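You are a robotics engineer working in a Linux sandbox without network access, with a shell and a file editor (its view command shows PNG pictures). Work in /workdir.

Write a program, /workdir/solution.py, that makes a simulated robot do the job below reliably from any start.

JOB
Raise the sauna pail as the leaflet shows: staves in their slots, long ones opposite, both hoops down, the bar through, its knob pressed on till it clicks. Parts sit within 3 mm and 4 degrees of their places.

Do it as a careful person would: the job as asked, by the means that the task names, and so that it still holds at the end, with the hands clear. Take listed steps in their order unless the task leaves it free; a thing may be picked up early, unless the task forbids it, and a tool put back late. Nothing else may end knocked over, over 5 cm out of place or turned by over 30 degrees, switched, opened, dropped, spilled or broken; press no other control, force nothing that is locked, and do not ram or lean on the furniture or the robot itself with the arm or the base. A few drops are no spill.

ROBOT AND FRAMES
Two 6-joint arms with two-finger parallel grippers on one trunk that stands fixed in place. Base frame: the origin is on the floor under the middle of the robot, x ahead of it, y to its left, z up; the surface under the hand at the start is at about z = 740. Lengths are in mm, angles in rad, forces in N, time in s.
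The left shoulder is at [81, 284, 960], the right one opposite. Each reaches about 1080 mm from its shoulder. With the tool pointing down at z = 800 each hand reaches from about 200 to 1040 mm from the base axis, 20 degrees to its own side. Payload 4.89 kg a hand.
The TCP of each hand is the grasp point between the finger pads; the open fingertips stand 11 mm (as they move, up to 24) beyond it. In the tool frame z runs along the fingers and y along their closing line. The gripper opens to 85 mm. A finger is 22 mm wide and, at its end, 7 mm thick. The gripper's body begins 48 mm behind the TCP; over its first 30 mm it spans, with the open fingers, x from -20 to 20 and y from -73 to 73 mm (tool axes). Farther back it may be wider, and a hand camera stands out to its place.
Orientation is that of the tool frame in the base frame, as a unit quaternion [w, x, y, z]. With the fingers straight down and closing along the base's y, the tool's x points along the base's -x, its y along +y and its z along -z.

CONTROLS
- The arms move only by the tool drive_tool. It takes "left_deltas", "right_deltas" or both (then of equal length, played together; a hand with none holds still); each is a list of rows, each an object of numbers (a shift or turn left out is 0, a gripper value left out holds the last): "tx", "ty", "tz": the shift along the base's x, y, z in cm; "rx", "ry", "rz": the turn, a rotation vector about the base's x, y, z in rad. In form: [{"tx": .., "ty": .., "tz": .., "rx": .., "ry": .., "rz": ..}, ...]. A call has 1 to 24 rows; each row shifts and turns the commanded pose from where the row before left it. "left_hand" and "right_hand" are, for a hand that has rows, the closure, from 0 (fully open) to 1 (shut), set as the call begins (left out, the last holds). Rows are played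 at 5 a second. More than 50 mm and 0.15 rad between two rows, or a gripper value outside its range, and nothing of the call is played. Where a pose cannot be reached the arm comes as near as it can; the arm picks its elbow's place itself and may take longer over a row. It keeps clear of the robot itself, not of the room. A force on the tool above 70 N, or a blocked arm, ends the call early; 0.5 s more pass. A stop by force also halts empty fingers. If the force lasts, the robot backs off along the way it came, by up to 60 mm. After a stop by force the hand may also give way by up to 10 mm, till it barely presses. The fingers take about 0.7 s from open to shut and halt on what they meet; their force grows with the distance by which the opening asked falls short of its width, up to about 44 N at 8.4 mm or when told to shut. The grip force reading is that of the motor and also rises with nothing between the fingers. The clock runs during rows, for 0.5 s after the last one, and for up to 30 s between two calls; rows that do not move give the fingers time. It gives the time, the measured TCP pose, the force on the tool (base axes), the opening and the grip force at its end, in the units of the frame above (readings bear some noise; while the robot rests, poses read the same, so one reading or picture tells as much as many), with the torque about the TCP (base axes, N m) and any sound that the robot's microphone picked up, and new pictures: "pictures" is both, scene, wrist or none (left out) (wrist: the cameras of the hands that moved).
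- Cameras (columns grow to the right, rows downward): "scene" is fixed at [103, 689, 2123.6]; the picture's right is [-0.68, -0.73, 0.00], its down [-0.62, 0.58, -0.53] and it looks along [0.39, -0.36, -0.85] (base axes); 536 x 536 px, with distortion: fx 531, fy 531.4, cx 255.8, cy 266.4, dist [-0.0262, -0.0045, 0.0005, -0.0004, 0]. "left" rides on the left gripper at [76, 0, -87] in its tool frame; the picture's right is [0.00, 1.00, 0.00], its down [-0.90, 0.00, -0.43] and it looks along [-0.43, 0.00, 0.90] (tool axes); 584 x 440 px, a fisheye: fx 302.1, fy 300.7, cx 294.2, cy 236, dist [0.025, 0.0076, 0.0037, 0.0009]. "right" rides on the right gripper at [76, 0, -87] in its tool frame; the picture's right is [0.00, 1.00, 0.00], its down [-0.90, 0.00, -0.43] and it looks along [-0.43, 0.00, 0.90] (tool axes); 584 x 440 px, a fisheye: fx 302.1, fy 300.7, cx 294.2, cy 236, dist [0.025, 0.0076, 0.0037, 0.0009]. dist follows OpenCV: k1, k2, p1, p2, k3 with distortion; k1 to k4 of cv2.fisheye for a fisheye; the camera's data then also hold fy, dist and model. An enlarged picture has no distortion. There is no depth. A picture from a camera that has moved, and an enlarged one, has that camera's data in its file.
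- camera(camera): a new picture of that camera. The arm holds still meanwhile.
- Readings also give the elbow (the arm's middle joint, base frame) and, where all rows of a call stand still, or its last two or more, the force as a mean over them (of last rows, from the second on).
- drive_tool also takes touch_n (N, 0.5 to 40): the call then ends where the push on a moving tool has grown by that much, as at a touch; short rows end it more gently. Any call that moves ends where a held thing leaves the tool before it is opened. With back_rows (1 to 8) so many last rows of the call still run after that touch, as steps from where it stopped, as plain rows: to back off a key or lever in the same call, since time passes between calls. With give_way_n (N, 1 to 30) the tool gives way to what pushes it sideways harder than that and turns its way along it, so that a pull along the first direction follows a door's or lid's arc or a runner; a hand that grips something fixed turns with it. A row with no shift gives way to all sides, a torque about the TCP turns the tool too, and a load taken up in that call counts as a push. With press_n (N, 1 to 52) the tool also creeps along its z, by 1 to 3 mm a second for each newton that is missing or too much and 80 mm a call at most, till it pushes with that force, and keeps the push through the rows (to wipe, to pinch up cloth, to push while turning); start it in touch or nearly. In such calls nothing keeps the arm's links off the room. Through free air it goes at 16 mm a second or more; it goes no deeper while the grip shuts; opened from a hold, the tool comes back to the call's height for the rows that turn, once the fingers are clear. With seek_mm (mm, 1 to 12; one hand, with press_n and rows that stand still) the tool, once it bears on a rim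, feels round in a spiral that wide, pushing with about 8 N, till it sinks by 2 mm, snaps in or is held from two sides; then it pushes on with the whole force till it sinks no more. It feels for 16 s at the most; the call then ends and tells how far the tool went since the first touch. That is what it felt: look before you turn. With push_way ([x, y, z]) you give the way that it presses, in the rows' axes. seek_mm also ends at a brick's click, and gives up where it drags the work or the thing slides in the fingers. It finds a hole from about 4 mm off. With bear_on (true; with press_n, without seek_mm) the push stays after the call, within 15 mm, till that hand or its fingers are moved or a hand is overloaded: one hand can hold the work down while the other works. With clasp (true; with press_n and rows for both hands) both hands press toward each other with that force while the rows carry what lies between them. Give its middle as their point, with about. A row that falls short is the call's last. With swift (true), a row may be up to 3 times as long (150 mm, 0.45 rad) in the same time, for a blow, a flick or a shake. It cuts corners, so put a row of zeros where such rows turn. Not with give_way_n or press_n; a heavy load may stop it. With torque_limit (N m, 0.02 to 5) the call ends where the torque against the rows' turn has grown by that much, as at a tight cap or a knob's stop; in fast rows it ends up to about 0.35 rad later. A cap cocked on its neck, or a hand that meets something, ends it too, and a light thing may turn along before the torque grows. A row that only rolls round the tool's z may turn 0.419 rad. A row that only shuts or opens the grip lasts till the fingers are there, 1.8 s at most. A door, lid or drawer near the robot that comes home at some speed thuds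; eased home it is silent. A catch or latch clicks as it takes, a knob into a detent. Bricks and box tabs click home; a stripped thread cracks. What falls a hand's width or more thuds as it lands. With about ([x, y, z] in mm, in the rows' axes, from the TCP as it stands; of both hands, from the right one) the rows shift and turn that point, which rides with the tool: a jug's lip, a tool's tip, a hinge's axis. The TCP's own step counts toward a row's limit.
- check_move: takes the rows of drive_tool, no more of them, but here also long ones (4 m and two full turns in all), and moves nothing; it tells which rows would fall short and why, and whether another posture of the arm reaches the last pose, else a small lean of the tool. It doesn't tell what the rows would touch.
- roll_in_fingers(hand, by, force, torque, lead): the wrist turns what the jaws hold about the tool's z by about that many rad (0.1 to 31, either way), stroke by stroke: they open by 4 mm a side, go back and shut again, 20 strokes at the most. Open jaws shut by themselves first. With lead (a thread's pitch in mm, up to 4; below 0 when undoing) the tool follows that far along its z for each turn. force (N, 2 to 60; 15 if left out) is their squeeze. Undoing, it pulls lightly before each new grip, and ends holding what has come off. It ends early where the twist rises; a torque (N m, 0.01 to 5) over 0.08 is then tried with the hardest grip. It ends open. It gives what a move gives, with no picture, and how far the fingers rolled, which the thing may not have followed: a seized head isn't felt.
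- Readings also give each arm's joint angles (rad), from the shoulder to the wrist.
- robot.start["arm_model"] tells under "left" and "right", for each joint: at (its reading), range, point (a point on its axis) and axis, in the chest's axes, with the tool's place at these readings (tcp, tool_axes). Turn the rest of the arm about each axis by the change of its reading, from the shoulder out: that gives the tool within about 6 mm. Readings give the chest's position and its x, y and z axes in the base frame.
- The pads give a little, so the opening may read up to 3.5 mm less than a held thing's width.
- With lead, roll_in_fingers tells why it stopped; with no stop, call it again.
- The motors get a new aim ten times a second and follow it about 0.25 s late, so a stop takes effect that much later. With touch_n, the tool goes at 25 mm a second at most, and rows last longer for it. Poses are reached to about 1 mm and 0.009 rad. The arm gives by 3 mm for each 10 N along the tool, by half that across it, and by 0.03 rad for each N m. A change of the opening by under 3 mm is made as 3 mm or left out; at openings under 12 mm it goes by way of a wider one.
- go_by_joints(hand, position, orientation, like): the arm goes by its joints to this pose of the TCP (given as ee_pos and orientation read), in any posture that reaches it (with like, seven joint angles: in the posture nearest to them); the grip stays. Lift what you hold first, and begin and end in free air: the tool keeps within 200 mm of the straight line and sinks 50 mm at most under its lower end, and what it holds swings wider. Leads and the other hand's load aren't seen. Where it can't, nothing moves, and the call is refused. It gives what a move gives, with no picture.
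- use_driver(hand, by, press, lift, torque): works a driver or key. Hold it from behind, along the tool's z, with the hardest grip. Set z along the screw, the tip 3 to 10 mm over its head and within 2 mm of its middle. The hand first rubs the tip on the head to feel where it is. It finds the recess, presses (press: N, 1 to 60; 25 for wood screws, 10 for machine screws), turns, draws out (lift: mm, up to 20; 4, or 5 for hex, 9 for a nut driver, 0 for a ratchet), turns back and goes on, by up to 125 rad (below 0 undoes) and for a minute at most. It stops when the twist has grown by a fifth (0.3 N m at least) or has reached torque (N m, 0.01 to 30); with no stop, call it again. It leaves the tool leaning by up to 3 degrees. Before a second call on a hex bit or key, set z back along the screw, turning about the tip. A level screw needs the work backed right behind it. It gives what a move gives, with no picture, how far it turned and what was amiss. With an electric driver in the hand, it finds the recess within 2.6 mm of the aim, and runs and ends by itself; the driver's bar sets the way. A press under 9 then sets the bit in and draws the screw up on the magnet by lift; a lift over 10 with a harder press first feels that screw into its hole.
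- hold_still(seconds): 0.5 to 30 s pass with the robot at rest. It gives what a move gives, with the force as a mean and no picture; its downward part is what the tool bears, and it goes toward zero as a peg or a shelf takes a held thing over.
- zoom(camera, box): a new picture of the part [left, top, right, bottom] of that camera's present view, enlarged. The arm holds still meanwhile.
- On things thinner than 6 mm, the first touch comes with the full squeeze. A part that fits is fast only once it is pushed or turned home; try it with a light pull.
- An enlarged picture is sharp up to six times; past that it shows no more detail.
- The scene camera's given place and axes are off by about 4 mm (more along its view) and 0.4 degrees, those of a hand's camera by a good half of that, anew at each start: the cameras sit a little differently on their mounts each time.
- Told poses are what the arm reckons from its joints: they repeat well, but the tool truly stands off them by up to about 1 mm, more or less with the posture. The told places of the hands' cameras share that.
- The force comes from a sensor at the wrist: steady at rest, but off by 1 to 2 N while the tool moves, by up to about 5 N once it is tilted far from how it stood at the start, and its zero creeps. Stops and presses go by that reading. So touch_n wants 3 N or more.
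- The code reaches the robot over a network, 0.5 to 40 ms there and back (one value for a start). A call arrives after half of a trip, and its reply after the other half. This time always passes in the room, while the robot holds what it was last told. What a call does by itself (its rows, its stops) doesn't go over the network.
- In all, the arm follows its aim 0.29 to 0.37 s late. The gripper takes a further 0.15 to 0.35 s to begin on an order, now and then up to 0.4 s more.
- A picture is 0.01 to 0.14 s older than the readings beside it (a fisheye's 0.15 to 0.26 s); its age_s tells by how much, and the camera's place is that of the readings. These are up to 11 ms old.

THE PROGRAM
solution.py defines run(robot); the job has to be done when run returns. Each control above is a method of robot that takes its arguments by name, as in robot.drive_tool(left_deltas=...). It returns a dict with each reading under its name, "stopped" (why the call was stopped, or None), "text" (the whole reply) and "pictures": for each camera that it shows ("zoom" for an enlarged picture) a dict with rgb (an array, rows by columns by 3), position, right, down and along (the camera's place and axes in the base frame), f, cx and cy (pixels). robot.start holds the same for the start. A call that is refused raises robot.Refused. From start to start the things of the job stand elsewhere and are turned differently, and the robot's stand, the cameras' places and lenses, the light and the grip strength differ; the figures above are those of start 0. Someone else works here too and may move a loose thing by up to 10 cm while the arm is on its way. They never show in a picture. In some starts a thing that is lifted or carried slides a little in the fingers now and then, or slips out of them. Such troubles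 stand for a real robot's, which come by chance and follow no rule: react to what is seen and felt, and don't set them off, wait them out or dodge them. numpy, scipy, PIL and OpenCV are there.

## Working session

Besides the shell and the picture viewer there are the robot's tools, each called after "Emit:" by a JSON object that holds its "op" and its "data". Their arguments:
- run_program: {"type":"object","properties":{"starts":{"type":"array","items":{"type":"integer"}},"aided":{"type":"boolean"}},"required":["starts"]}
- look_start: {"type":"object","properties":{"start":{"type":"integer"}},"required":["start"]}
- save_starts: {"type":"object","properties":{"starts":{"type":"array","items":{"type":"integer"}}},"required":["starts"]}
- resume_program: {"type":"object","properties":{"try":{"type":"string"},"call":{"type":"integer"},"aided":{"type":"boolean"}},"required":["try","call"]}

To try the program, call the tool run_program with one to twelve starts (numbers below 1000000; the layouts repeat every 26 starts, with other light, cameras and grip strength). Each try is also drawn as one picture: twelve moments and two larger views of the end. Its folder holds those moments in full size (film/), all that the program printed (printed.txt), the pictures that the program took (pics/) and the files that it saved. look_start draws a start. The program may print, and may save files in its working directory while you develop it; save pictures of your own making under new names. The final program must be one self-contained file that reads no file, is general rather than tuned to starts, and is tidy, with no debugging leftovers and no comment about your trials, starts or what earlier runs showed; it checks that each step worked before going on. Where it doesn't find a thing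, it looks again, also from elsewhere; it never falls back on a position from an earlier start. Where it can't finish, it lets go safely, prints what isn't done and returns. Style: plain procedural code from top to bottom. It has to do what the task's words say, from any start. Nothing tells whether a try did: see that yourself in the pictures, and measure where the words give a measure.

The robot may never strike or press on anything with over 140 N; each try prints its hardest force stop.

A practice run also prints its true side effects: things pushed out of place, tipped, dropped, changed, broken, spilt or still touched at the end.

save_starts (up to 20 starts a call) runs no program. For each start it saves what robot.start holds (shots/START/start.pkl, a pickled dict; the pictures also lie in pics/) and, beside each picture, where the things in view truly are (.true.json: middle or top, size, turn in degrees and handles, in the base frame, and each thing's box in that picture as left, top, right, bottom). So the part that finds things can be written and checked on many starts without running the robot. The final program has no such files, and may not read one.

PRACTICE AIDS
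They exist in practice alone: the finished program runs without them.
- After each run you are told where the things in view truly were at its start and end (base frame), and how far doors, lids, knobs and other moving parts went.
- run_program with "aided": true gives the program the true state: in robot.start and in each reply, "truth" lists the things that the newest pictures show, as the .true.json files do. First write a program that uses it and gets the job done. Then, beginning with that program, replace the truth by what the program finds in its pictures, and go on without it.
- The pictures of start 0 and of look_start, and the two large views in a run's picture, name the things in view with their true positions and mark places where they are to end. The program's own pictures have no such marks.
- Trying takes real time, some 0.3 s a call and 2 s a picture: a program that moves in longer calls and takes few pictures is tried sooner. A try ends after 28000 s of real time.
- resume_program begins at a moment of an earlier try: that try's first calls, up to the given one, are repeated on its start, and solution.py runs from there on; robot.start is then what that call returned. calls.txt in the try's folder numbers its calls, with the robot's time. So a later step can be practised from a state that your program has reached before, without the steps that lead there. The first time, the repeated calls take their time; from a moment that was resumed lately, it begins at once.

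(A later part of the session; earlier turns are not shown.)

```bash
cd /workdir; cat dev/p5_find.py
```

```text
# ---------------------------------------------------------------- models of the parts
def solid(pieces, spacing):
    """A body of convex pieces, each given by its corners: its planes and points along its edges."""
    planes = [np.unique(ConvexHull(corners).equations.round(4), axis=0) for corners in pieces]
    edges = []
    for corners, faces in zip(pieces, planes):
        on = np.abs(corners @ faces[:, :3].T + faces[:, 3]) < 0.05
        for a, b in itertools.combinations(range(len(faces)), 2):
            ends = corners[on[:, a] & on[:, b]]
            if len(ends) == 2:
                points, tangents = outline(ends, spacing, closed=False)
                share = length(ends[1] - ends[0]) / len(points) / spacing
                edges += [(p, t, faces[[a, b], :3], share) for p, t in zip(points, tangents)]
    points, tangents, normals, shares = map(np.array, zip(*edges))
    beside = points[:, None] + 0.3 * normals - 0.05 * unit(normals[:, ::-1] - normals)
    buried = np.any([(beside @ faces[:, :3].T + faces[:, 3] < 0.01).all(2).any(1) for faces in planes], 0)
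    return {"planes": planes, "corners": np.concatenate(pieces), "points": points[~buried],
            "tangents": tangents[~buried], "normals": normals[~buried], "shares": shares[~buried]}


def stave_section(radius, z):
    """Corners of a stave's cross-section where its outer face has this radius."""
    outer = [(radius - SLOT_RADIUS, 0, z)]
    outer += [(0.9813 * radius - SLOT_RADIUS, side * (0.1953 * radius - 0.27), z) for side in (-1, 1)]
    return outer + [(-7, side * 14.77, z) for side in (-1, 1)]


def stave_model(top, spacing):
    tenon = [(a * x, b * y, z) for x, y, z in ((4, 9.75, 0), (4, 9.75, 2.5 - TENON), (2.5, 8.25, -TENON))
             for a in (-1, 1) for b in (-1, 1)]
    lower = stave_section(91, 0) + stave_section(91, STEP)
    upper = stave_section(88, STEP) + stave_section(88, top - 8)[:3] + stave_section(83, top)
    model = solid([np.array(piece, float) for piece in (tenon, lower, upper)], spacing)
    model["shares"] *= np.where(np.abs(model["tangents"][:, 2]) < 0.9, 2, 1) * np.where(model["points"][:, 2] < 0, 1.5, 1)
    return model


def depth_in(model, T, points):
    """How deep points lie inside the model at pose T; negative outside."""
    local = apply(invert(T), points)
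    return np.max([-(local @ faces[:, :3].T + faces[:, 3]).max(-1) for faces in model["planes"]], 0)


def blocked(model, points, ways, margin=0.0):
    """Which rays, from points along ways in the model's frame, come within the margin of it."""
    hit = np.zeros(len(points), bool)
    for faces in model["planes"]:
        rate = ways @ faces[:, :3].T + 1e-9
        t = (margin - points @ faces[:, :3].T - faces[:, 3]) / rate
        hit |= np.where(rate < 0, t, 0).max(1) < np.where(rate > 0, t, np.inf).min(1)
    return hit


def visible_edges(model, T, eye, creases=0.0):
    """Points, tangents and weights of the edges seen from eye, and which are on the outline.

    The tangents run so that the body lies towards the normals that edge_hits gives.
    """
    sight = unit(apply(invert(T), eye) - model["points"])
    facing = (model["normals"] * sight[:, None]).sum(2)
    rim = facing.min(1) <= 0
    sharp = (facing.min(1) > 0.2) & ((model["normals"][:, 0] * model["normals"][:, 1]).sum(1) < 0.9)
    k = np.flatnonzero((facing.max(1) > 0) & (rim | (sharp & (creases > 0))))
    outward = unit(model["normals"][k].sum(1))
    clear = ~blocked(model, model["points"][k] + 0.3 * outward, sight[k])
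    k, outward = k[clear], outward[clear]
    tangents = model["tangents"][k]
    across = np.cross(sight[k], tangents)
    tangents = tangents * np.sign((across * outward).sum(1))[:, None]
    weights = model["shares"][k] * length(across) * np.where(rim[k], 1, creases)
    return apply(T, model["points"][k]), tangents @ T[:3, :3].T, weights, rim[k]


def fit_model(model, T, views, reaches, sign=1, spread=(6, 6, 6, 0.1, 0.1, 0.15), covers=()):
    """Moves a model onto the edges in the views. Gives its pose and the share of its outline found.

    Edges are sought within each of the reaches in turn; covers are models with poses that may hide them.
    """
    pivot = pose_of(model.get("pivot", (model["corners"].min(0) + model["corners"].max(0)) / 2))
    for reach in reaches:
        hits, unseen = [], 0.0
        for view in views:
            eye, scale = camera_pose(view)[:3, 3], scale_of(view, (T @ pivot)[:3, 3])
            points, tangents, weights, rim = visible_edges(model, T, eye, 0.5 * (reach < 2))
            uv = project(view, points)
            shown = in_sight(view, points, uv, 5)
            for cover, pose in covers:
                shown &= ~blocked(cover, apply(invert(pose), points), (eye - points) @ pose[:3, :3], 1.0)
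            unseen += weights[rim & ~shown].sum()
            if shown.sum() > 5:
                found, normal, firm = edge_hits(view, points[shown], tangents[shown], reach * scale + 1, sign * rim[shown])
                local = apply(invert(T @ pivot), points[shown])
                hits.append((view, local, found, normal, scale, weights[shown], firm, rim[shown]))
        if not hits:
            return T, 0.0

        def misses(x):
            moved = T @ pivot @ nudge(x)
            return np.concatenate([((project(view, apply(moved, local)) - found) * normal).sum(1) / scale
                                   for view, local, found, normal, scale, *_ in hits])

        weights, firm, rim = (np.concatenate([hit[k] for hit in hits]) for k in (5, 6, 7))
        x = solve(misses, weights * firm / reach, np.zeros(6), np.array(spread, float), 0.8 * reach)
        miss, T = misses(x), T @ pivot @ nudge(x) @ invert(pivot)
    met = weights * firm / (1 + miss ** 2)
    missed = (weights - met) * np.where(rim, 1, 0.15)
    return T, met.sum() / (met.sum() + missed.sum() + 0.3 * unseen)


def showing(views, points, most=5):
    """The views that show most of these points, and from nearest."""
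    shares = [in_picture(view, project(view, points), 5).mean() for view in views]
    order = sorted(range(len(views)), key=lambda k: length(camera_pose(views[k])[:3, 3] - points.mean(0)) / 400 - shares[k])
    return [views[k] for k in order if shares[k] > 0.5][:most]


STAVES = {kind: stave_model(top, 5.0) for kind, top in TOP.items()}
ROUGH_STAVES = {kind: stave_model(top, 9.0) for kind, top in TOP.items()}
FLIPS = ((1, 1, 1), (-1, -1, 1), (1, -1, -1), (-1, 1, -1))


def stave_middle(kind):
    return np.array([0, 0, (TOP[kind] - TENON) / 2])


# ---------------------------------------------------------------- finding staves
PLAN_LEVEL, PLAN_STEP, PLAN_TURNS = TABLE + 15, 1.25, 48


def warmth(rgb):
    """Near zero on the bench's top and on paper, above 0.3 on wood."""
    rgb = rgb.astype(np.float32) + 15
    return np.log(rgb[..., 0] / rgb[..., 2])


def plan_view(view, centre, radius):
    """The view laid flat on the bench, with the strength of its edges in 16 directions."""
    low = np.round(centre[:2]) - 5 * (radius // 5)
    points = level_grid(low, low + 10 * (radius // 5), PLAN_LEVEL, PLAN_STEP)
    uv = project(view, points)
    seen = in_sight(view, points, uv)
    blur = max(0.5, 0.45 * PLAN_STEP * scale_of(view, centre))
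    rgb = sample(cv2.GaussianBlur(view["rgb"], (0, 0), blur), uv)
    shades = np.dstack([np.log(rgb[..., 0].astype(np.float32) + 15), 0.6 * warmth(rgb)])
    slopes = [cv2.Sobel(shades, -1, dx, 1 - dx) * seen[..., None] for dx in (0, 1)]
    plan = {"view": view, "eye": camera_pose(view)[:3, 3], "low": low, "seen": seen, "rgb": rgb, "slopes": slopes}
    edges = [cv2.dilate(edge_strength(plan, k * np.pi / 8), np.ones((3, 3))) for k in range(16)]
    plan["edges"] = (100 * np.where(seen, edges, 0.45)).astype(np.uint8)
    return plan


def edge_strength(plan, angle):
    """From 0 to 1 where the plan gets lighter or warmer in this direction."""
    c, s = float(np.cos(angle)), float(np.sin(angle))
    dx, dy = plan["slopes"]
    rise = cv2.addWeighted(dx, c, dy, s, 0) - 0.8 * np.abs(cv2.addWeighted(dy, c, dx, -s, 0))
    return np.sqrt(np.clip(np.maximum(rise[..., 0], rise[..., 1]) - 0.08, 0, 1))


def plan_spots(plan, points):
    """Row and column of the plan at which points appear."""
    eye = plan["eye"]
    flat = eye[:2] + (points[..., :2] - eye[:2]) * ((eye[2] - PLAN_LEVEL) / (eye[2] - points[..., 2:]))
    return (flat - plan["low"]) / PLAN_STEP


def cells(spots, size):
    index = np.clip(np.rint(spots).astype(int), 0, size - 1)
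    return index[..., 0], index[..., 1]


def strip_maps(plan):
    """For each direction, how much the plan looks like a strip of light wood that runs this way.

    Each map is turned so that its strips run down the rows, and has a quarter of the rows.
    """
    size = len(plan["seen"])
    wood = np.clip((warmth(plan["rgb"]) - 0.1) / 0.15, 0, 1) * np.clip(plan["rgb"][..., 0] / np.float32(170), 0.6, 1)
    maps = []
    for angle in np.arange(PLAN_TURNS) * np.pi / PLAN_TURNS:
        layers = np.dstack([edge_strength(plan, angle + np.pi / 2), edge_strength(plan, angle - np.pi / 2), wood])
        turn = cv2.getRotationMatrix2D(2 * ((size - 1) / 2,), -np.degrees(angle), 1)
        layers = cv2.dilate(cv2.warpAffine(layers, turn, (size, size)), np.ones((1, 2)))
        layers = cv2.blur(cv2.resize(layers, (size, size // 4), interpolation=cv2.INTER_AREA), (1, 13))
        maps.append(np.max([np.minimum(np.roll(layers[..., 0], half, 1), np.roll(layers[..., 1], -half, 1))
                            * cv2.blur(layers[..., 2], (2 * half - 5, 1)) * (1 if half > 11 else 0.8)
                            for half in range(5, 18)], 0))
    return np.array(maps, np.float16)


def strip_score(plan, middles, ways):
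    """The strip maps' values for axes through middles along ways; NaN where the plan doesn't show them."""
    size = len(plan["seen"])
    spots = plan_spots(plan, middles)
    way = plan_spots(plan, middles + ways) - spots
    k = np.rint(np.arctan2(way[..., 1], way[..., 0]) * PLAN_TURNS / np.pi).astype(int) % PLAN_TURNS
    c, s, d = np.cos(k * np.pi / PLAN_TURNS), np.sin(k * np.pi / PLAN_TURNS), spots - (size - 1) / 2
    rows, columns = cells(np.stack([c * d[..., 0] + s * d[..., 1], c * d[..., 1] - s * d[..., 0]], -1) + (size - 1) / 2, size)
    return np.where(plan["seen"][cells(spots, size)], plan["strips"][k, rows // 4, columns].astype(float), np.nan)


def strip_axes(plans):
    """Axes in space, as merit, point and direction, along which the plans agree on a strip of wood."""
    found = []
    height, slope = grid(np.arange(TABLE + 7, TABLE + 62, 3), np.tan(np.radians(np.arange(-32, 33, 4))))
    possible = height - 30 * np.abs(slope) > TABLE + 6
    height, slope = height[possible], slope[possible]
    for plan in plans:
        middle, peaks = (len(plan["seen"]) - 1) / 2, []
        strips = np.array([cv2.blur(layer.astype(np.float32), (3, 3)) for layer in plan["strips"]])
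        nearby = np.array([cv2.dilate(layer, np.ones((9, 7))) for layer in strips])
        for k, row, column in zip(*np.nonzero((strips == nearby) & (strips > 0.25))):
            R = rotation(EZ * k * np.pi / PLAN_TURNS)
            spot = R[:2, :2] @ [4 * row + 1.5 - middle, column - middle] + middle
            peaks.append((strips[k, row, column], np.append(plan["low"] + PLAN_STEP * spot, PLAN_LEVEL), R[:, 0]))
        for _, spot, way in distinct_axes(peaks, 0.94, 80):
            ray = (spot - plan["eye"]) / (PLAN_LEVEL - plan["eye"][2])
            middles = plan["eye"] + (height - plan["eye"][2])[:, None] * ray
            ways = unit(way + slope[:, None] * ray)
            trio = middles + np.array([-15, 0, 15])[:, None, None] * ways
            scores = np.array([strip_score(other, trio, ways).mean(0) for other in plans])
            count = np.isfinite(scores).sum(0)
            merit = np.nansum(scores, 0) / (count + 0.3) * (count > 1) - 0.001 * (height - TABLE) - 0.1 * np.abs(slope)
            best = merit.argmax()
            found.append((merit[best], middles[best], ways[best]))
    return distinct_axes([axis for axis in found if axis[0] > 0.22], 0.99, 90)


def distinct_axes(axes, alike, most):
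    """The best of the axes (merit, point, direction), leaving out those that repeat a better one."""
    kept = []
    for merit, point, way in sorted(axes, key=lambda axis: -axis[0]):
        if kept:
            points, ways = (np.array([axis[k] for axis in kept]) for k in (1, 2))
            along = ((point - points) * ways).sum(1)
            aside = length(point - points - along[:, None] * ways)
            if ((np.abs(ways @ way) > alike) & (np.abs(along) < 50) & (aside < 6)).any():
                continue
        kept.append((merit, point, way))
        if len(kept) == most:
            break
    return kept


def outline_score(model, T, shifts, plans):
    """Mean strength of the plans' edges under the model's outline, for each shift of its pose T."""
    total, weight = 0.0, 0.0
    for plan in plans:
        points, tangents, weights, _ = visible_edges(model, T, plan["eye"])
        way = plan_spots(plan, points + tangents) - plan_spots(plan, points)
        k = np.rint(np.arctan2(-way[:, 0], way[:, 1]) * 8 / np.pi).astype(int) % 16
        spots = plan_spots(plan, points + shifts[:, None])
        total, weight = total + plan["edges"][(k, *cells(spots, len(plan["seen"])))] @ weights, weight + weights.sum()
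    return total / weight / 100


def lying_guesses(middle, attitudes, plans):
    """For each kind, the best pose of a stave that lies through middle in one of the attitudes, with its score."""
    way = attitudes[0][:, 2]
    shifts = np.arange(-80, 81, 2.0)[:, None] * way

    def scored(kind, R):
        T = pose_of(middle - R @ stave_middle(kind), R)
        scores = outline_score(ROUGH_STAVES[kind], T, shifts, plans)
        return scores.max(), kind, pose_of(shifts[scores.argmax()]) @ T

    R = max((scored("short", R) for R in attitudes), key=lambda guess: guess[0])[2][:3, :3]
    return [max((scored(kind, R @ np.diag(signs)) for signs in FLIPS), key=lambda guess: guess[0]) for kind in TOP]


def standing_guesses(plans):
    """Poses of staves that stand on end, with their scores."""
    size = len(plans[0]["seen"]) * PLAN_STEP
    feet = level_grid(plans[0]["low"], plans[0]["low"] + size, 0, 3.0).reshape(-1, 3)
    feet = feet[length((feet - world["base"][:3, 3])[:, :2]) > BASE_RADIUS + 10]
    woods = [np.where(plan["seen"], warmth(plan["rgb"]) > 0.2, 0.6) for plan in plans]
    for z in TABLE + np.array([115, 95, 75, 55, 35]):
        spots = [cells(plan_spots(plan, feet + z * EZ), len(wood)) for plan, wood in zip(plans, woods)]
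        feet = feet[np.mean([wood[spot] for wood, spot in zip(woods, spots)], 0) > 0.8]
    guesses = []
    for turn, up, lift in itertools.product(np.arange(12) * np.pi / 12, (1, -1), (0, 7) if len(feet) else ()):
        R = rotation(EZ * turn) @ np.diag([1, up, up])
        for part in np.array_split(feet, len(feet) // 150 + 1):
            middle = part.mean(0)
            T = pose_of(middle + (TABLE + lift + (TENON + TOP["short"]) / 2) * EZ - R @ stave_middle("short"), R)
            scores = outline_score(ROUGH_STAVES["short"], T, part - middle, plans)
            guesses.append((scores.max(), "short", pose_of(part[scores.argmax()] - middle) @ T))
    return sorted((guess for guess in guesses if guess[0] > 0.55), key=lambda guess: -guess[0])[:12]


def stave_core(stave):
    """Points spread over the stave's middle plane."""
    return apply(stave["pose"], np.stack(grid([-1.5], [-11, 0, 11], np.arange(5, TOP[stave["kind"]] - 4, 7)), -1))


def stave_centre(stave):
    return apply(stave["pose"], stave_middle(stave["kind"]))


def clash(a, b):
    """Whether two staves would take up the same room."""
    return (length(stave_centre(a) - stave_centre(b)) < 190
            and (depth_in(STAVES[a["kind"]], a["pose"], stave_core(b)) > -1).sum() > 3)


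def fitted_stave(kind, T, views, known):
    """The stave that the views show near the pose T, with a grade from 0 to 1."""
    views = showing(views, apply(T, STAVES[kind]["corners"]))
    covers = [(STAVES[other["kind"]], other["pose"]) for other in known if length(stave_centre(other) - T[:3, 3]) < 260]
    T, grade = fit_model(ROUGH_STAVES[kind], T, views[:4], (4, 2.5), covers=covers)
    if grade > 0.4:
        T, grade = max((fit_model(STAVES[kind], T @ np.diag(signs + (1,)), views, (2.2, 1.5), covers=covers)
                        for signs in FLIPS[:2]), key=lambda fit: fit[1])
    stave = {"kind": kind, "pose": T}
    core = stave_core(stave)
    spots = [(view, project(view, core)) for view in views]
    colours = np.concatenate([sample(view["rgb"], uv)[in_sight(view, core, uv)] for view, uv in spots] + [np.zeros((1, 3))])
    wooden = np.clip(5 * (warmth(colours) > 0.15).mean() - 3.6, 0, 1) * np.clip(np.percentile(colours[:, 0], 80) / 60 - 1.3, 0, 1)
    stave["grade"] = grade * wooden * (len(views) > 1) * has_room(stave)
    return stave


def has_room(stave):
    """Whether a stave can be there: on the bench and not inside anything fixed."""
    core = stave_core(stave)
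    standing = [part for slot, kind in world["placed"].items() for part in stave_boxes(standing_stave(slot, kind))]
    inside = box_gaps(np.hstack([core, np.zeros((len(core), 1))]), world["fixed"] + standing, 1.0) < -1
    on_bench = cv2.pointPolygonTest(world["bench"], tuple(map(float, core.mean(0)[:2])), False) >= 0
    return on_bench and inside.mean() < 0.15 and TABLE - 3 < core[:, 2].min() < TABLE + 60


def find_staves(views, centre, radius, more_views=()):
    """The staves that the views show within the radius round centre."""
    plans = [plan_view(view, centre, radius + 55) for view in views]
    for plan in plans:
        plan["strips"] = strip_maps(plan)
    staves, doubtful = [], []

    def best_fit(guesses):
        least = max(0.55, max(guess[0] for guess in guesses) - 0.12)
        fits = [fitted_stave(kind, T, [*views, *more_views], []) for score, kind, T in guesses
                if score >= least and has_room({"kind": kind, "pose": shift(z=3) @ T})]
        return max(fits + [{"grade": 0}], key=lambda fit: fit["grade"])

    def weigh(guesses):
        stave = best_fit(guesses)
        if 0.35 < stave["grade"] < 0.85:
            again = lying_guesses(stave_centre(stave), [stave["pose"][:3, :3]], plans)
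            stave = max(stave, best_fit(again), key=lambda fit: fit["grade"])
        (staves if stave["grade"] > 0.75 and not any(clash(other, stave) for other in staves) else doubtful).append(stave)

    def taken(point, way):
        return any(depth_in(STAVES[other["kind"]], other["pose"], point) > -10
                   and abs(way @ other["pose"][:3, 2]) > 0.85 for other in staves)

    for guess in standing_guesses(plans):
        if not taken(apply(guess[2], stave_middle("short")), EZ):
            weigh([guess])
    rolls = rotation(np.radians([0, -22, 22, -50, 50, -75, 75, 90])[:, None] * EZ)
    for _, point, way in strip_axes(plans):
        if not taken(point, way):
            weigh(lying_guesses(point, axes_from(way, np.cross(EZ, way)) @ rolls, plans))
    for stave in sorted(doubtful, key=lambda fit: -fit["grade"]):
        if stave["grade"] > 0.35 and not any(clash(other, stave) for other in staves):
            stave = fitted_stave(stave["kind"], stave["pose"], [*views, *more_views], staves)
            if stave["grade"] > 0.5 and not any(clash(other, stave) for other in staves):
                staves.append(stave)
    return staves
```

```bash
cd /workdir; cat dev/p6_things.py dev/p7_plan.py
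```

```text
# ---------------------------------------------------------------- finding the other things
EDGE_DATA = ("points", "tangents", "normals", "shares")


def round_corners(profile):
    return np.concatenate([radius * heading(np.arange(16) * np.pi / 8) + z * EZ for radius, z in profile])


def rims(circles, count):
    """A model of circular edges, each given by radius, height and the ways its wall and its flat face look."""
    out = heading(np.arange(count) * 2 * np.pi / count)
    points = np.concatenate([radius * out + z * EZ for radius, z, _, _ in circles])
    normals = np.concatenate([np.stack([wall * out, 0 * out + flat * EZ], 1) for _, _, wall, flat in circles])
    return {"planes": [], "corners": points, "points": points, "normals": normals, "shares": np.ones(len(points)),
            "tangents": np.tile(np.cross(EZ, out), (len(circles), 1))}


def hoop_model(inner, outer, height):
    return rims([(inner, 0, -1, -1), (inner, height, -1, 1), (outer, 0, 1, -1), (outer, height, 1, 1)], 72)


def with_rims(model, circles, T=np.eye(4)):
    """The model with circular edges added, which are given as for rims in the frame T."""
    more = rims(circles, 16)
    more.update(points=apply(T, more["points"]), tangents=more["tangents"] @ T[:3, :3].T, normals=more["normals"] @ T[:3, :3].T)
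    return {**model, **{key: np.concatenate([model[key], more[key]]) for key in EDGE_DATA}}


def bar_model():
    shaft = [(BAR_RADIUS, 0), (BAR_RADIUS, BAR_LENGTH - 2), (BAR_RADIUS - 2, BAR_LENGTH)]
    head = [(HEAD_RADIUS - 3, 0), (HEAD_RADIUS, -3), (HEAD_RADIUS, 3 - HEAD_LENGTH), (HEAD_RADIUS - 3, -HEAD_LENGTH)]
    return solid([round_corners(shaft), round_corners(head)], 5.0)


def knob_model():
    body = round_corners([(KNOB_RADIUS, 0), (KNOB_RADIUS, KNOB_LENGTH - 3), (KNOB_RADIUS - 3, KNOB_LENGTH)])
    return with_rims(solid([body], 3.0), [(MOUTH_RADIUS, 0, -1, -1)])


def far_end(model, z):
    """The model with only its edges beyond z, and turning about its origin when it is fitted."""
    return {**model, **{key: model[key][model["points"][:, 2] > z] for key in EDGE_DATA}, "pivot": np.zeros(3)}


MODELS = {"bar": bar_model(), "knob": knob_model(), **{name: hoop_model(*size) for name, size in HOOP_SIZES.items()}}
PARTS = {**STAVES, **MODELS}
TIP = far_end(MODELS["bar"], BAR_LENGTH - 65)
EAR = with_rims(far_end(STAVES["long"], HOLE_HEIGHT - 25), [(HOLE_RADIUS, -7, -1, -1), (HOLE_RADIUS, 3.8, -1, 1)],
                pose_of(HOLE_HEIGHT * EZ, axes_from(EX, EY)))
WALL = solid([round_corners([(LOWER_RADIUS - 1.5, 0), (LOWER_RADIUS - 1.5, STEP), (UPPER_RADIUS - 3, TOP["short"])])], 50.0)
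MAP_STEP = 2.0


def middle_of(kind):
    corners = PARTS[kind]["corners"]
    return (corners.min(0) + corners.max(0)) / 2


def surroundings(kind, T, margin):
    """Points all round a part at pose T, to enlarge a picture to."""
    corners = PARTS[kind]["corners"]
    return (apply(T, corners)[:, None] + margin * np.vstack([np.eye(3), -np.eye(3)])).reshape(-1, 3)


def dark_wood(rgb):
    red = rgb[..., 0].astype(np.float32)
    return np.clip((red - 1.15 * rgb[..., 1] - 2) / 12, 0, 1) * np.clip((185 - red) / 30, 0, 1) * (rgb[..., 1] < 0.6 * red + 6)


def light_wood(rgb):
    return np.clip((warmth(rgb) - 0.2) / 0.1, 0, 1) * np.clip((rgb[..., 0] - np.float32(150)) / 25, 0, 1)


def bench_top(rgb):
    return np.clip((rgb[..., 1] - np.float32(1.02) * np.maximum(rgb[..., 0], rgb[..., 2] * np.float32(0.95))) / 3, 0, 1)


def paper(rgb):
    return ((warmth(rgb) < 0.22) & (rgb.min(-1) > 135)).astype(np.float32)


def holes(rgb):
    red = rgb[..., 0].astype(np.float32)
    wood = cv2.morphologyEx(red, cv2.MORPH_CLOSE, np.ones((21, 21)))
    return np.clip(2.5 * (wood - red) / (wood + 20) - 0.7, 0, 1)


def mosaic(views, feature, points):
    """The mean of a feature over the views that show each of the points."""
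    total, count = np.zeros((2,) + points.shape[:-1], np.float32)
    for view in views:
        uv = project(view, points)
        seen = in_sight(view, points, uv)
        total += seen * sample(feature(view["rgb"]).astype(np.float32), uv)
        count += seen
    return total / np.maximum(count, 1)


def matches(values, points, wanted, unwanted, angles, most):
    """The best places, as score and pose, for a pattern: values high at the wanted spots, low at the unwanted."""
    half = int(length(np.vstack([wanted, unwanted])).max() / MAP_STEP) + 2
    best, turn = np.full(values.shape, -1, np.float32), np.zeros(values.shape)
    for angle in angles:
        kernel = np.zeros((2 * half + 1,) * 2, np.float32)
        for spots, weight in ((wanted, 1), (unwanted, -1)):
            spots = np.asarray(spots)[:, :2] @ rotation(angle * EZ)[:2, :2].T
            np.add.at(kernel, cells(spots / MAP_STEP + half, len(kernel)), weight / len(spots))
        scores = cv2.filter2D(values, -1, cv2.GaussianBlur(kernel, (0, 0), 0.6), borderType=cv2.BORDER_CONSTANT)
        turn, best = np.where(scores > best, angle, turn), np.maximum(scores, best)
    found = []
    for _ in range(most):
        spot = np.unravel_index(best.argmax(), best.shape)
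        found.append((float(best[spot]), pose_of(points[spot], rotation(turn[spot] * EZ))))
        best[length(points - points[spot]) < max(30, half * MAP_STEP)] = -1
    return found


def level_spots(xs, ys):
    return np.stack(grid(xs, ys, [0]), -1)


def circle(*radii):
    return np.concatenate([radius * heading(np.arange(96) * np.pi / 48) for radius in radii])


def area(centre, half, z):
    return level_grid(centre[:2] - half, centre[:2] + half, z, MAP_STEP)


def find_fixed(views):
    """Enters the bench's outline and what stands fast on it: base, cleats, racks and the leaflet's easel."""
    base, half = world["base"], np.array([460, 760])
    centre = base[:3, 3] + 90 * EX
    points = area(centre, half, TABLE)
    green = cv2.morphologyEx((mosaic(views, bench_top, points) > 0.5).astype(np.uint8), cv2.MORPH_OPEN, np.ones((9, 9)))
    labels, sizes = cv2.connectedComponentsWithStats(green)[1:3]
    world["bench"] = cv2.convexHull(points[(green > 0) & (sizes[labels, 4] > 3000)][:, :2].astype(np.float32))

    fixed = [box(base @ turned(k * np.pi / 12 * EZ), (-BASE_RADIUS, -13, -40), (BASE_RADIUS, 13, 0)) for k in range(12)]
    cleat = level_spots([102, 106, 110], np.arange(-18, 19, 4)) - 12 * EZ
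    frames = [base @ turned(k * PITCH * EZ) for k in range(SLOTS)]
    wood = mosaic(views, light_wood, apply(np.array(frames), cleat)).mean(1)
    fixed += [box(T, (90, -23, -40), (115, 23, -12)) for T in frames[wood.reshape(4, -1).sum(0).argmax()::4]]

    points = area(centre, half, TABLE + 22)
    slots = np.concatenate([level_spots([-1, 1], [-7, 0, 7]) + spot for spot in level_spots([-30, 30], [-99, -33, 33, 99])])
    beside = np.concatenate([slots + way for way in (10 * EX, -10 * EX, 22 * EY, -22 * EY)])
    racks = matches(mosaic(views, holes, points), points, slots, beside, np.arange(90) * np.pi / 90, 2)
    world["racks"] = [box(T, (-51, -131, -40), (51, 131, 0)) for score, T in racks if score > 0.25]

    points = area(centre, half, TABLE)
    along = np.arange(-200, 201, 10)
    score, T = matches(mosaic(views, paper, points), points, level_spots([3, 7, 14, 25], along),
                       np.vstack([level_spots([-3, -8], along), level_spots([3, 7, 14], [-228, -222, 222, 228])]),
                       np.radians(np.arange(-40, 41, 1.0)), 1)[0]
    easel = [box(T @ turned(np.pi / 6 * EY), (0, -216, -20), (100, 216, 302)),
             box(T, (110, -216, 0), (300, 216, 180))] if score > 0.3 else []
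    world["fixed"] = fixed + world["racks"] + easel
    trace("fixed", [(round(s, 2), R[:3, 3] - base[:3, 3]) for s, R in racks], "easel", round(score, 2), T[:3, 3] - base[:3, 3], T[1, 0])  #DEV


def thing_guesses(name, views, centre, half):
    """Poses in which a hoop, the bar or the knob may lie in this area."""
    if name in HOOP_SIZES:
        inner, outer, height = HOOP_SIZES[name]
        points = area(centre, half, TABLE + 0.7 * height)
        found = matches(mosaic(views, dark_wood, points), points, circle((inner + outer) / 2), circle(inner - 11, outer + 11), [0], 2)
        return [shift(z=-0.7 * height) @ T for score, T in found if score > 0.15]
    if name == "bar":
        points, along = area(centre, half, TABLE + 18), np.arange(-80, 101, 4)
        wanted = np.vstack([level_spots(along, [-3, 3]), level_spots([-97, -94, -91], np.arange(-9, 10, 2))])
        unwanted = np.vstack([level_spots(along, [-13, 13]), level_spots([-110, 109], np.arange(-9, 10, 1.5))])
        found = matches(mosaic(views, dark_wood, points), points, wanted, unwanted, np.arange(120) * np.pi / 60, 2)
        return [T @ pose_of([-85, 0, z], axes_from(EX, EY)) for score, T in found for z in (3, -8) if score > 0.25]
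    points = area(centre, half, TABLE + 14)
    found = matches(mosaic(views, dark_wood, points), points, circle(4, 8, 10), circle(21, 25), [0], 5)
    if "bar" in world["things"]:
        found = [(score, T) for score, T in found if depth_in(MODELS["bar"], world["things"]["bar"], T[:3, 3]) < -12]
    attitudes = [np.eye(3), np.diag([1.0, -1, -1])] + [axes_from(way, EZ) for way in heading(np.arange(12) * np.pi / 6)]
    return [pose_of(T[:3, 3] * [1, 1, 0] + (TABLE + (KNOB_LENGTH / 2 if R[2, 2] else KNOB_RADIUS)) * EZ, R)
            @ shift(z=-KNOB_LENGTH / 2) for score, T in found for R in attitudes if score > max(0.3, found[0][0] - 0.15)]


def find_thing(name, views, centre, half):
    """Grade and pose of a hoop, the bar or the knob as the views show it in this area."""
    model, fits = MODELS[name], [(None, 0.0)]
    covers = [(STAVES[stave["kind"]], stave["pose"]) for stave in world["staves"]]
    spread = (6, 6, 6, 0.02, 0.02, 0.001) if name in HOOP_SIZES else (6, 6, 6, 0.15, 0.15, 0.001)
    for T in thing_guesses(name, views, centre, half):
        near = [cover for cover in covers if length((cover[1] - T)[:3, 3]) < (150 if name == "knob" else 300)]
        fits.append(fit_model(model, T, showing(views, apply(T, model["corners"])), (5, 3, 1.8, 1.2), 0, spread, near))
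    T, grade = max(fits, key=lambda fit: fit[1] - (0 if fit[0] is None else 0.01 * abs(apply(fit[0], model["corners"])[:, 2].min() - TABLE) * (name != "bar")))
    trace("thing", name, round(grade, 2), None if T is None else (T[:3, 3], T[:3, 2]), np.sort([f[1] for f in fits])[::-1][:4])  #DEV
    return grade, T
# ---------------------------------------------------------------- what stands in the way
BENCH = box(np.eye(4), (0, -1500, TABLE - 100), (2000, 1500, TABLE))


def stave_boxes(stave):
    T, top = stave["pose"], TOP[stave["kind"]]
    return [box(T, (-7, -17, 0), (6.5, 17, STEP)), box(T, (-7, -16.5, STEP), (4, 16.5, top)), box(T, (-4, -10, -TENON), (4, 10, 0))]


def thing_boxes(name, T):
    if name in HOOP_SIZES:
        inner, outer, height = HOOP_SIZES[name]
        return [box(T @ turned(k * np.pi / 10 * EZ), (inner - 1, -15, 0), (outer, 15, height)) for k in range(20)]
    if name == "bar":
        return [box(T, (-6, -6, 0), (6, 6, BAR_LENGTH)), box(T, (-12, -12, -HEAD_LENGTH), (12, 12, 0))]
    return [box(T, (-13, -13, 0), (13, 13, KNOB_LENGTH))]


def standing_stave(slot, kind, base=None):
    return {"kind": kind, "pose": (world["base"] if base is None else base) @ slot_frame(slot)}


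def scene_boxes(*left_out):
    """Boxes round everything on the bench but the staves, or the things by name, that are left out."""
    staves = [stave for stave in world["staves"] if not any(stave is other for other in left_out)]
    staves += [standing_stave(slot, kind) for slot, kind in world["placed"].items()]
    things = [part for name, T in world["things"].items() if name not in left_out for part in thing_boxes(name, T)]
    return world["fixed"] + things + [part for stave in staves for part in stave_boxes(stave)]


def obstacles():
    """What a travelling arm keeps clear of: a layer over the bench and whatever stands out of it."""
    layer = box(np.eye(4), (0, -1500, TABLE), (2000, 1500, TABLE + world["layer"]))
    tall = [(T, half) for T, half in scene_boxes() if T[2, 3] + np.abs(T[2, :3]) @ half > TABLE + world["layer"]]
    return [layer] + tall


def lies_on(upper, lower):
    """Whether one stave keeps another from being lifted."""
    points = apply(lower["pose"], np.stack(grid([0], [-15, 0, 15], np.arange(-8, TOP[lower["kind"]], 6)), -1))
    T = upper["pose"]
    return upper is not lower and blocked(STAVES[upper["kind"]], apply(invert(T), points + 6 * EZ), 0 * points + T[2, :3], -1.5).any()


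# ---------------------------------------------------------------- choosing grasps
def tool_on(points, along, closing, width, depth):
    """Tool poses whose fingertips, shut to this width, reach depth beyond the points."""
    return pose_of(points + unit(along) * np.reshape(depth - fingertip(width), (-1, 1)), axes_from(along, closing))


def approach(T):
    """Poses on the way down to a grasp, from the highest on."""
    return [shift(z=55) @ T @ shift(z=-35), shift(z=25) @ T @ shift(z=-35), T @ shift(z=-35), T @ shift(z=-15), T]


def best_grasp(T, cost, opening, width, hands, boxes, own=(), least=1.0):
    """The cheapest of the tool poses T that a hand reaches with its fingers clear: cost, hand, index.

    The fingers are open to opening on their way, and shut to width; own are boxes round the thing itself.
    """
    tips = np.concatenate([hand_balls(opening)[:60][hand_balls(opening)[:60, 2] > fingertip(opening) - 9]])
    shut = hand_balls(width)[:60]
    shut = shut[shut[:, 2] > fingertip(width) - 4]
    costs = np.array([cost + 0.25 * np.nan_to_num(np.where(reaches(hand, T, approach(T)[0]), joint_cost(
        inverse(hand, T), inverse(hand, rest_pose(hand))), np.inf), nan=np.inf, posinf=np.inf) + hands[hand] for hand in hands])
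    k = np.flatnonzero(np.isfinite(costs.min(0)))
    k = k[box_gaps(carried_balls(T[k], shut), [BENCH] + boxes, 1.0).min(1) > 0.7]
    gap = box_gaps(carried_balls(T[k], tips), boxes, 5.0).min(1)
    k, gap = k[gap > least], gap[gap > least]
    costs = costs[:, k] + 0.12 * (5 - gap) ** 2
    order = np.argsort(costs, axis=None)[:1500]
    for first in range(0, len(order), 30):
        rows, columns = np.unravel_index(order[first:first + 30], costs.shape)
        clear = np.isfinite(costs[rows, columns])
        for step in reversed(approach(T[k[columns]])):
            clear[clear] = hand_gap(step[clear], opening, [BENCH] + boxes + list(own)) > least
        for row, column in zip(rows[clear], columns[clear]):
            hand = list(hands)[row]
            balls = np.concatenate([link_balls(forward(hand, inverse(hand, T[k[column]]))[1])[0],
                                    carried_balls(T[k[column]], hand_balls(opening)[-8:])])
            if box_gaps(balls, [BENCH] + boxes).min() > 6:
                return costs[row, column], hand, k[column]
    return np.inf, None, None


def plan_pick(stave, hands, boxes):
    """The best way to pick a stave up: its cost, hand, tool pose, opening and the width to be felt."""
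    S, top, best = stave["pose"], TOP[stave["kind"]], {"cost": np.inf}
    upright = abs(S[2, 2]) > 0.8
    for skews, openings in (([0], (20, 11)), ([-0.6, -0.3, 0.3, 0.6], (42,))):
        for axis, width in ((1, 35.0), (0, 12.0)):
            if abs(S[2, axis]) > 0.75 or best["cost"] < 6 and any(skews):
                continue
            if upright:
                places, depths = [top - 12 if S[2, 2] > 0 else 8], [12]
            else:
                places, depths = np.arange(8, top - 6, 10), [9, 5.5, 3.5, 1.5, -1, -3.5] if axis else [12, 6, 0, -6]
            place, pitch, roll, skew, side, depth = grid(
                places, np.radians([0, -12, 12, -25, 25, -38, 38, -50, 50]),
                np.radians([0, -6, 6, -12, 12] + ([-25, 25] if abs(S[2, axis]) > 0.2 else [])), skews, [1, -1], depths)
            closing = rotation(skew[:, None] * EZ) @ S[:3, axis]
            down = unit(closing * closing[:, 2:] - EZ)
            lean = rotation(roll[:, None] * np.cross(closing, down))
            along = (lean @ rotation(pitch[:, None] * closing) @ down[..., None])[..., 0]
            closing = (lean @ closing[..., None])[..., 0] * side[:, None]
            T = tool_on(apply(S, place[:, None] * EZ), along, closing, width, depth)
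            bite = depth + (7 if axis else 17) + 8 * np.abs(np.sin(pitch)) - 17 * np.abs(np.sin(roll)) * axis
            cost = ((pitch / 0.6) ** 2 + (roll / 0.17) ** 2 + 4 * (skew != 0) + 3 * np.abs(skew) + 1 - along[:, 2] ** 2
                    + np.where(bite < 5, np.inf, np.clip(12 - bite, 0, None) ** 2 / 12))
            cost += axis if upright else ((place - 0.42 * top) / 30) ** 2 + 2 * (place > top - 48)
            for spare in openings:
                if best["cost"] > cost.min() + 1.5 + (spare < 15):
                    total, hand, k = best_grasp(T, cost + (spare < 15), width + spare, width, hands, boxes, stave_boxes(stave))
                    if total < best["cost"]:
                        best = {"cost": total, "hand": hand, "tool": T[k], "opening": width + spare, "width": width}
                        best["info"] = (place[k], np.degrees([pitch[k], roll[k], skew[k]]).round(), depth[k])  #DEV
    return best


def top_grasps(kind):
    """Tool poses, in the stave's frame, that take it by the faces at its top, with their costs."""
    tilt, aside, side = grid(np.radians([0, -8, 8, -16, 16, -26, 26, -38, 38]), [0, -5, 5], [1, -1])
    points = np.stack([0 * aside - 1.5, aside, 0 * aside + TOP[kind] - 16], -1)
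    along = rotation(tilt[:, None] * EX) @ -EZ
    return tool_on(points, along, side[:, None] * EX, 11, 13 - 8 * np.abs(tilt)), (tilt / 0.3) ** 2 + np.abs(aside) / 8


def passing_grasps():
    """Tool poses, in the stave's frame, that leave its top to the other hand, with their costs and widths."""
    tilt, side = grid(np.radians([0, -25, 25, -50, 50]), [1, -1])
    foot = tool_on(10 * EZ, rotation(tilt[:, None] * EX) @ EZ, side[:, None] * EX, 14, 11)
    place, way, lean, hand_side = grid([44, 30], [1, -1], np.radians([0, -20, 20]), [1, -1])
    middle = tool_on(place[:, None] * EZ, way[:, None] * (rotation(lean[:, None] * EY) @ EX), hand_side[:, None] * EY, 35, 11)
    costs = np.concatenate([tilt ** 2, 0.3 + lean ** 2 + (44 - place) / 40])
    return np.concatenate([foot, middle]), costs, np.array([14.0] * len(foot) + [35.0] * len(middle))


def way_in(hand, slot):
    """A stave's poses on its way into the slot: high up, low outside the ring, over the slot and home."""
    home = world["bases"][hand] @ slot_frame(slot)
    return [home @ shift(15, 0, TOP["short"] + TENON + 8), home @ shift(15, 0, TENON + 6), home @ shift(z=TENON + 5), home]


def can_stand(hand, slot, grasps, gap=2.0):
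    """Which of the tool poses, given in the stave's frame, let the hand stand a stave in the slot."""
    high, low, over, home = (T @ grasps for T in way_in(hand, slot))
    boxes, good = scene_boxes(), reaches(hand, home, over, low, high)
    for T, width in ((home, 22), (shift(z=20) @ home, 22), (shift(z=50) @ home, 22), (low, 11), (shift(z=30) @ low, 11)):
        good[good] = hand_gap(T[good], width, boxes) > gap
    good[good] = box_gaps(link_balls(forward(hand, inverse(hand, home[good]))[1]), boxes).min(1, initial=30) > 10
    return good


def hands_apart(grip, width, grasps, openings):
    """Which grasps, in the stave's frame, leave room beside a hand that holds the stave with this grip."""
    holder = carried_balls(invert(grip), np.concatenate([hand_balls(width), hand_balls(width + 20)]))
    return np.array([min(ball_gap(carried_balls(T @ shift(z=-back), hand_balls(opening)), holder) for back in (0, 20)) > 3
                     for T, opening in zip(grasps, openings)], bool)


def next_grasps(giver, slot):
    """Grasps for the other hand, best first: one for the slot if there is any, else one to pass the stave back from."""
    held = arms[giver]["held"]
    grasps, costs = top_grasps(held["kind"])
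    widths = np.full(len(grasps), 11.0)
    good = can_stand(OTHER[giver], slot, grasps)
    good[good] = hands_apart(held["grip"], held["width"], grasps[good], widths[good] + 20)
    if good.any():
        q = inverse(OTHER[giver], way_in(OTHER[giver], slot)[3] @ grasps)
        costs = costs + 0.25 * joint_cost(q, inverse(OTHER[giver], rest_pose(OTHER[giver])))
    else:
        grasps, costs, widths = passing_grasps()
        good = hands_apart(held["grip"], held["width"], grasps, widths + 20)
    return [(grasps[k], widths[k]) for k in np.argsort(costs) if good[k]]


def jitter(count):
    """Costs that make a choice come out differently after each trouble."""
    return min(world["troubles"], 3) * np.random.default_rng(world["troubles"]).random(count)


ATTITUDES = Rotation.random(2500, random_state=0).as_matrix()


def meeting_pose(giver, grasp, width):
    """The giver's tool pose for handing its load over, where the taker's pose in the load's frame is grasp."""
    taker, base = OTHER[giver], world["base"][:3, 3]
    to_taker = arms[giver]["held"]["grip"] @ grasp
    R = ATTITUDES[(ATTITUDES[:, 2, 2] < 0.15) & (ATTITUDES[:, 2] @ to_taker[:3, 2] < 0.15)]
    places = base + np.stack(grid([-70, 10], [-230, 230], [150, 210]), -1)
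    T = pose_of(places[:, None], R).reshape(-1, 4, 4)
    poses = {giver: [T, T @ shift(z=-70)], taker: [T @ to_taker @ shift(z=-60), T @ to_taker]}
    good = reaches(giver, *poses[giver]) & reaches(taker, *poses[taker])
    q = {hand: [inverse(hand, pose[good]) for pose in poses[hand]] for hand in HANDS}
    T = T[good]
    cost = (T[:, 2, 3] - base[2]) / 100 - (T[:, 0, 3] - base[0]) / 300
    for hand in HANDS:
        cost += 0.4 * joint_cost(q[hand][0], posture(hand)) + 0.6 * joint_cost(q[hand][0], inverse(hand, rest_pose(hand)))
    boxes = obstacles()
    for k in np.argsort(cost + jitter(len(cost)))[:60]:
        links = {hand: link_balls(forward(hand, q[hand][hand == taker][k])[1]) for hand in HANDS}
        if (all(room_gap(hand, np.array([a[k] for a in q[hand]]), boxes).min() > 20 for hand in HANDS)
                and all(ball_gap(links[hand], arm_balls(OTHER[hand], q[OTHER[hand]][hand != taker][k]))[0] > 45 for hand in HANDS)):
            return T[k]
    return None


def watching_pose(hand, target, facing, other_poses):
    """A tool pose from which the camera sees target at close range, about along facing or against it."""
    other_q, ways = inverse(OTHER[hand], np.array(other_poses)), heading(np.arange(18) * np.pi / 9)
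    own_side = unit((arms[hand]["root"] - target) * [1, 1, 0] + 300 * SIDE[hand] * EY)
    for way in ways[np.argsort(jitter(len(ways)) / 2 - np.abs(ways @ facing) - ways @ own_side)[:8]]:
        T = look_pose(hand, target, target + 230 * way + 120 * EZ, other_q=other_q)
        if T is not None:
            return T
    return None


def parking_pose(hand):
    """A tool pose that lays the held stave down in a free place away from the base."""
    held, base = arms[hand]["held"], world["base"][:3, 3]
    grip, middle = held["grip"], stave_middle(held["kind"])
    axis = int(np.abs(grip[1, :2]).argmin())
    up = -np.sign(grip[2, axis]) * np.eye(3)[axis]
    x, y, turn, level = grid(np.arange(-200, 260, 20), SIDE[hand] * np.arange(-100, 620, 20), np.arange(12) * np.pi / 6, [0, 22])
    R = rotation(turn[:, None] * EZ) @ axes_from(up, EZ).T
    centres = np.stack([base[0] + x, base[1] + y, TABLE + level + (7, 17)[axis]], -1)
    S = pose_of(centres - R @ middle, R)
    T = S @ invert(grip)
    good = (np.hypot(x, y) > 215) & reaches(hand, T, shift(30, 0, 0) @ T, shift(z=70) @ T)
    S, T, level = S[good], T[good], level[good]
    cost = length((T - arms[hand]["pose"])[:, :3, 3]) / 300 + 0.3 * joint_cost(inverse(hand, T), posture(hand))
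    others = np.array([stave_centre(stave) for stave in world["staves"]] + [base])
    cost += np.clip(130 - length(apply(S, middle)[:, None] - others).min(1), 0, None) / 60
    hoops = [box(P, (-90, -90, 0), (90, 90, 30)) for name, P in world["things"].items() if name in HOOP_SIZES]
    boxes = scene_boxes() + hoops
    feet = np.stack(grid([0], [0], [-4, middle[2], 2 * middle[2] + 4], [0]), -1)
    room = np.stack(grid([0], [0], np.linspace(0, 2 * middle[2], 9), [1]), -1)
    room[2:7, 3] = 14
    flat = [(P, half) for P, half in boxes if P[2, 3] + np.abs(P[2, :3]) @ half > TABLE + 22.9]
    for k in np.array_split(np.argsort(cost), len(cost) // 1500 + 1):
        under = carried_balls(S[k], feet)
        under[..., 2] = TABLE + 20
        k = k[(level[k] == 0) | (box_gaps(under, world["racks"]).max(1) < -1)]
        margin = carried_balls(S[k], room) + [0, 0, 0, 24]
        k = k[np.where(level[k] == 0, box_gaps(margin, boxes, 1.0).min(1), box_gaps(margin, flat, 1.0).min(1)) > 0]
        k = [i for i in k if all(cv2.pointPolygonTest(world["bench"], tuple(p[:2]), True) > 35 for p in apply(S[i], feet[:, :3]))]
        for i in k[:40]:
            if hand_gap(np.array([shift(z=z) @ T[i] for z in (2, 30)]), held["width"] + 16, boxes).min() > 1:
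                return T[i]
    return None
```

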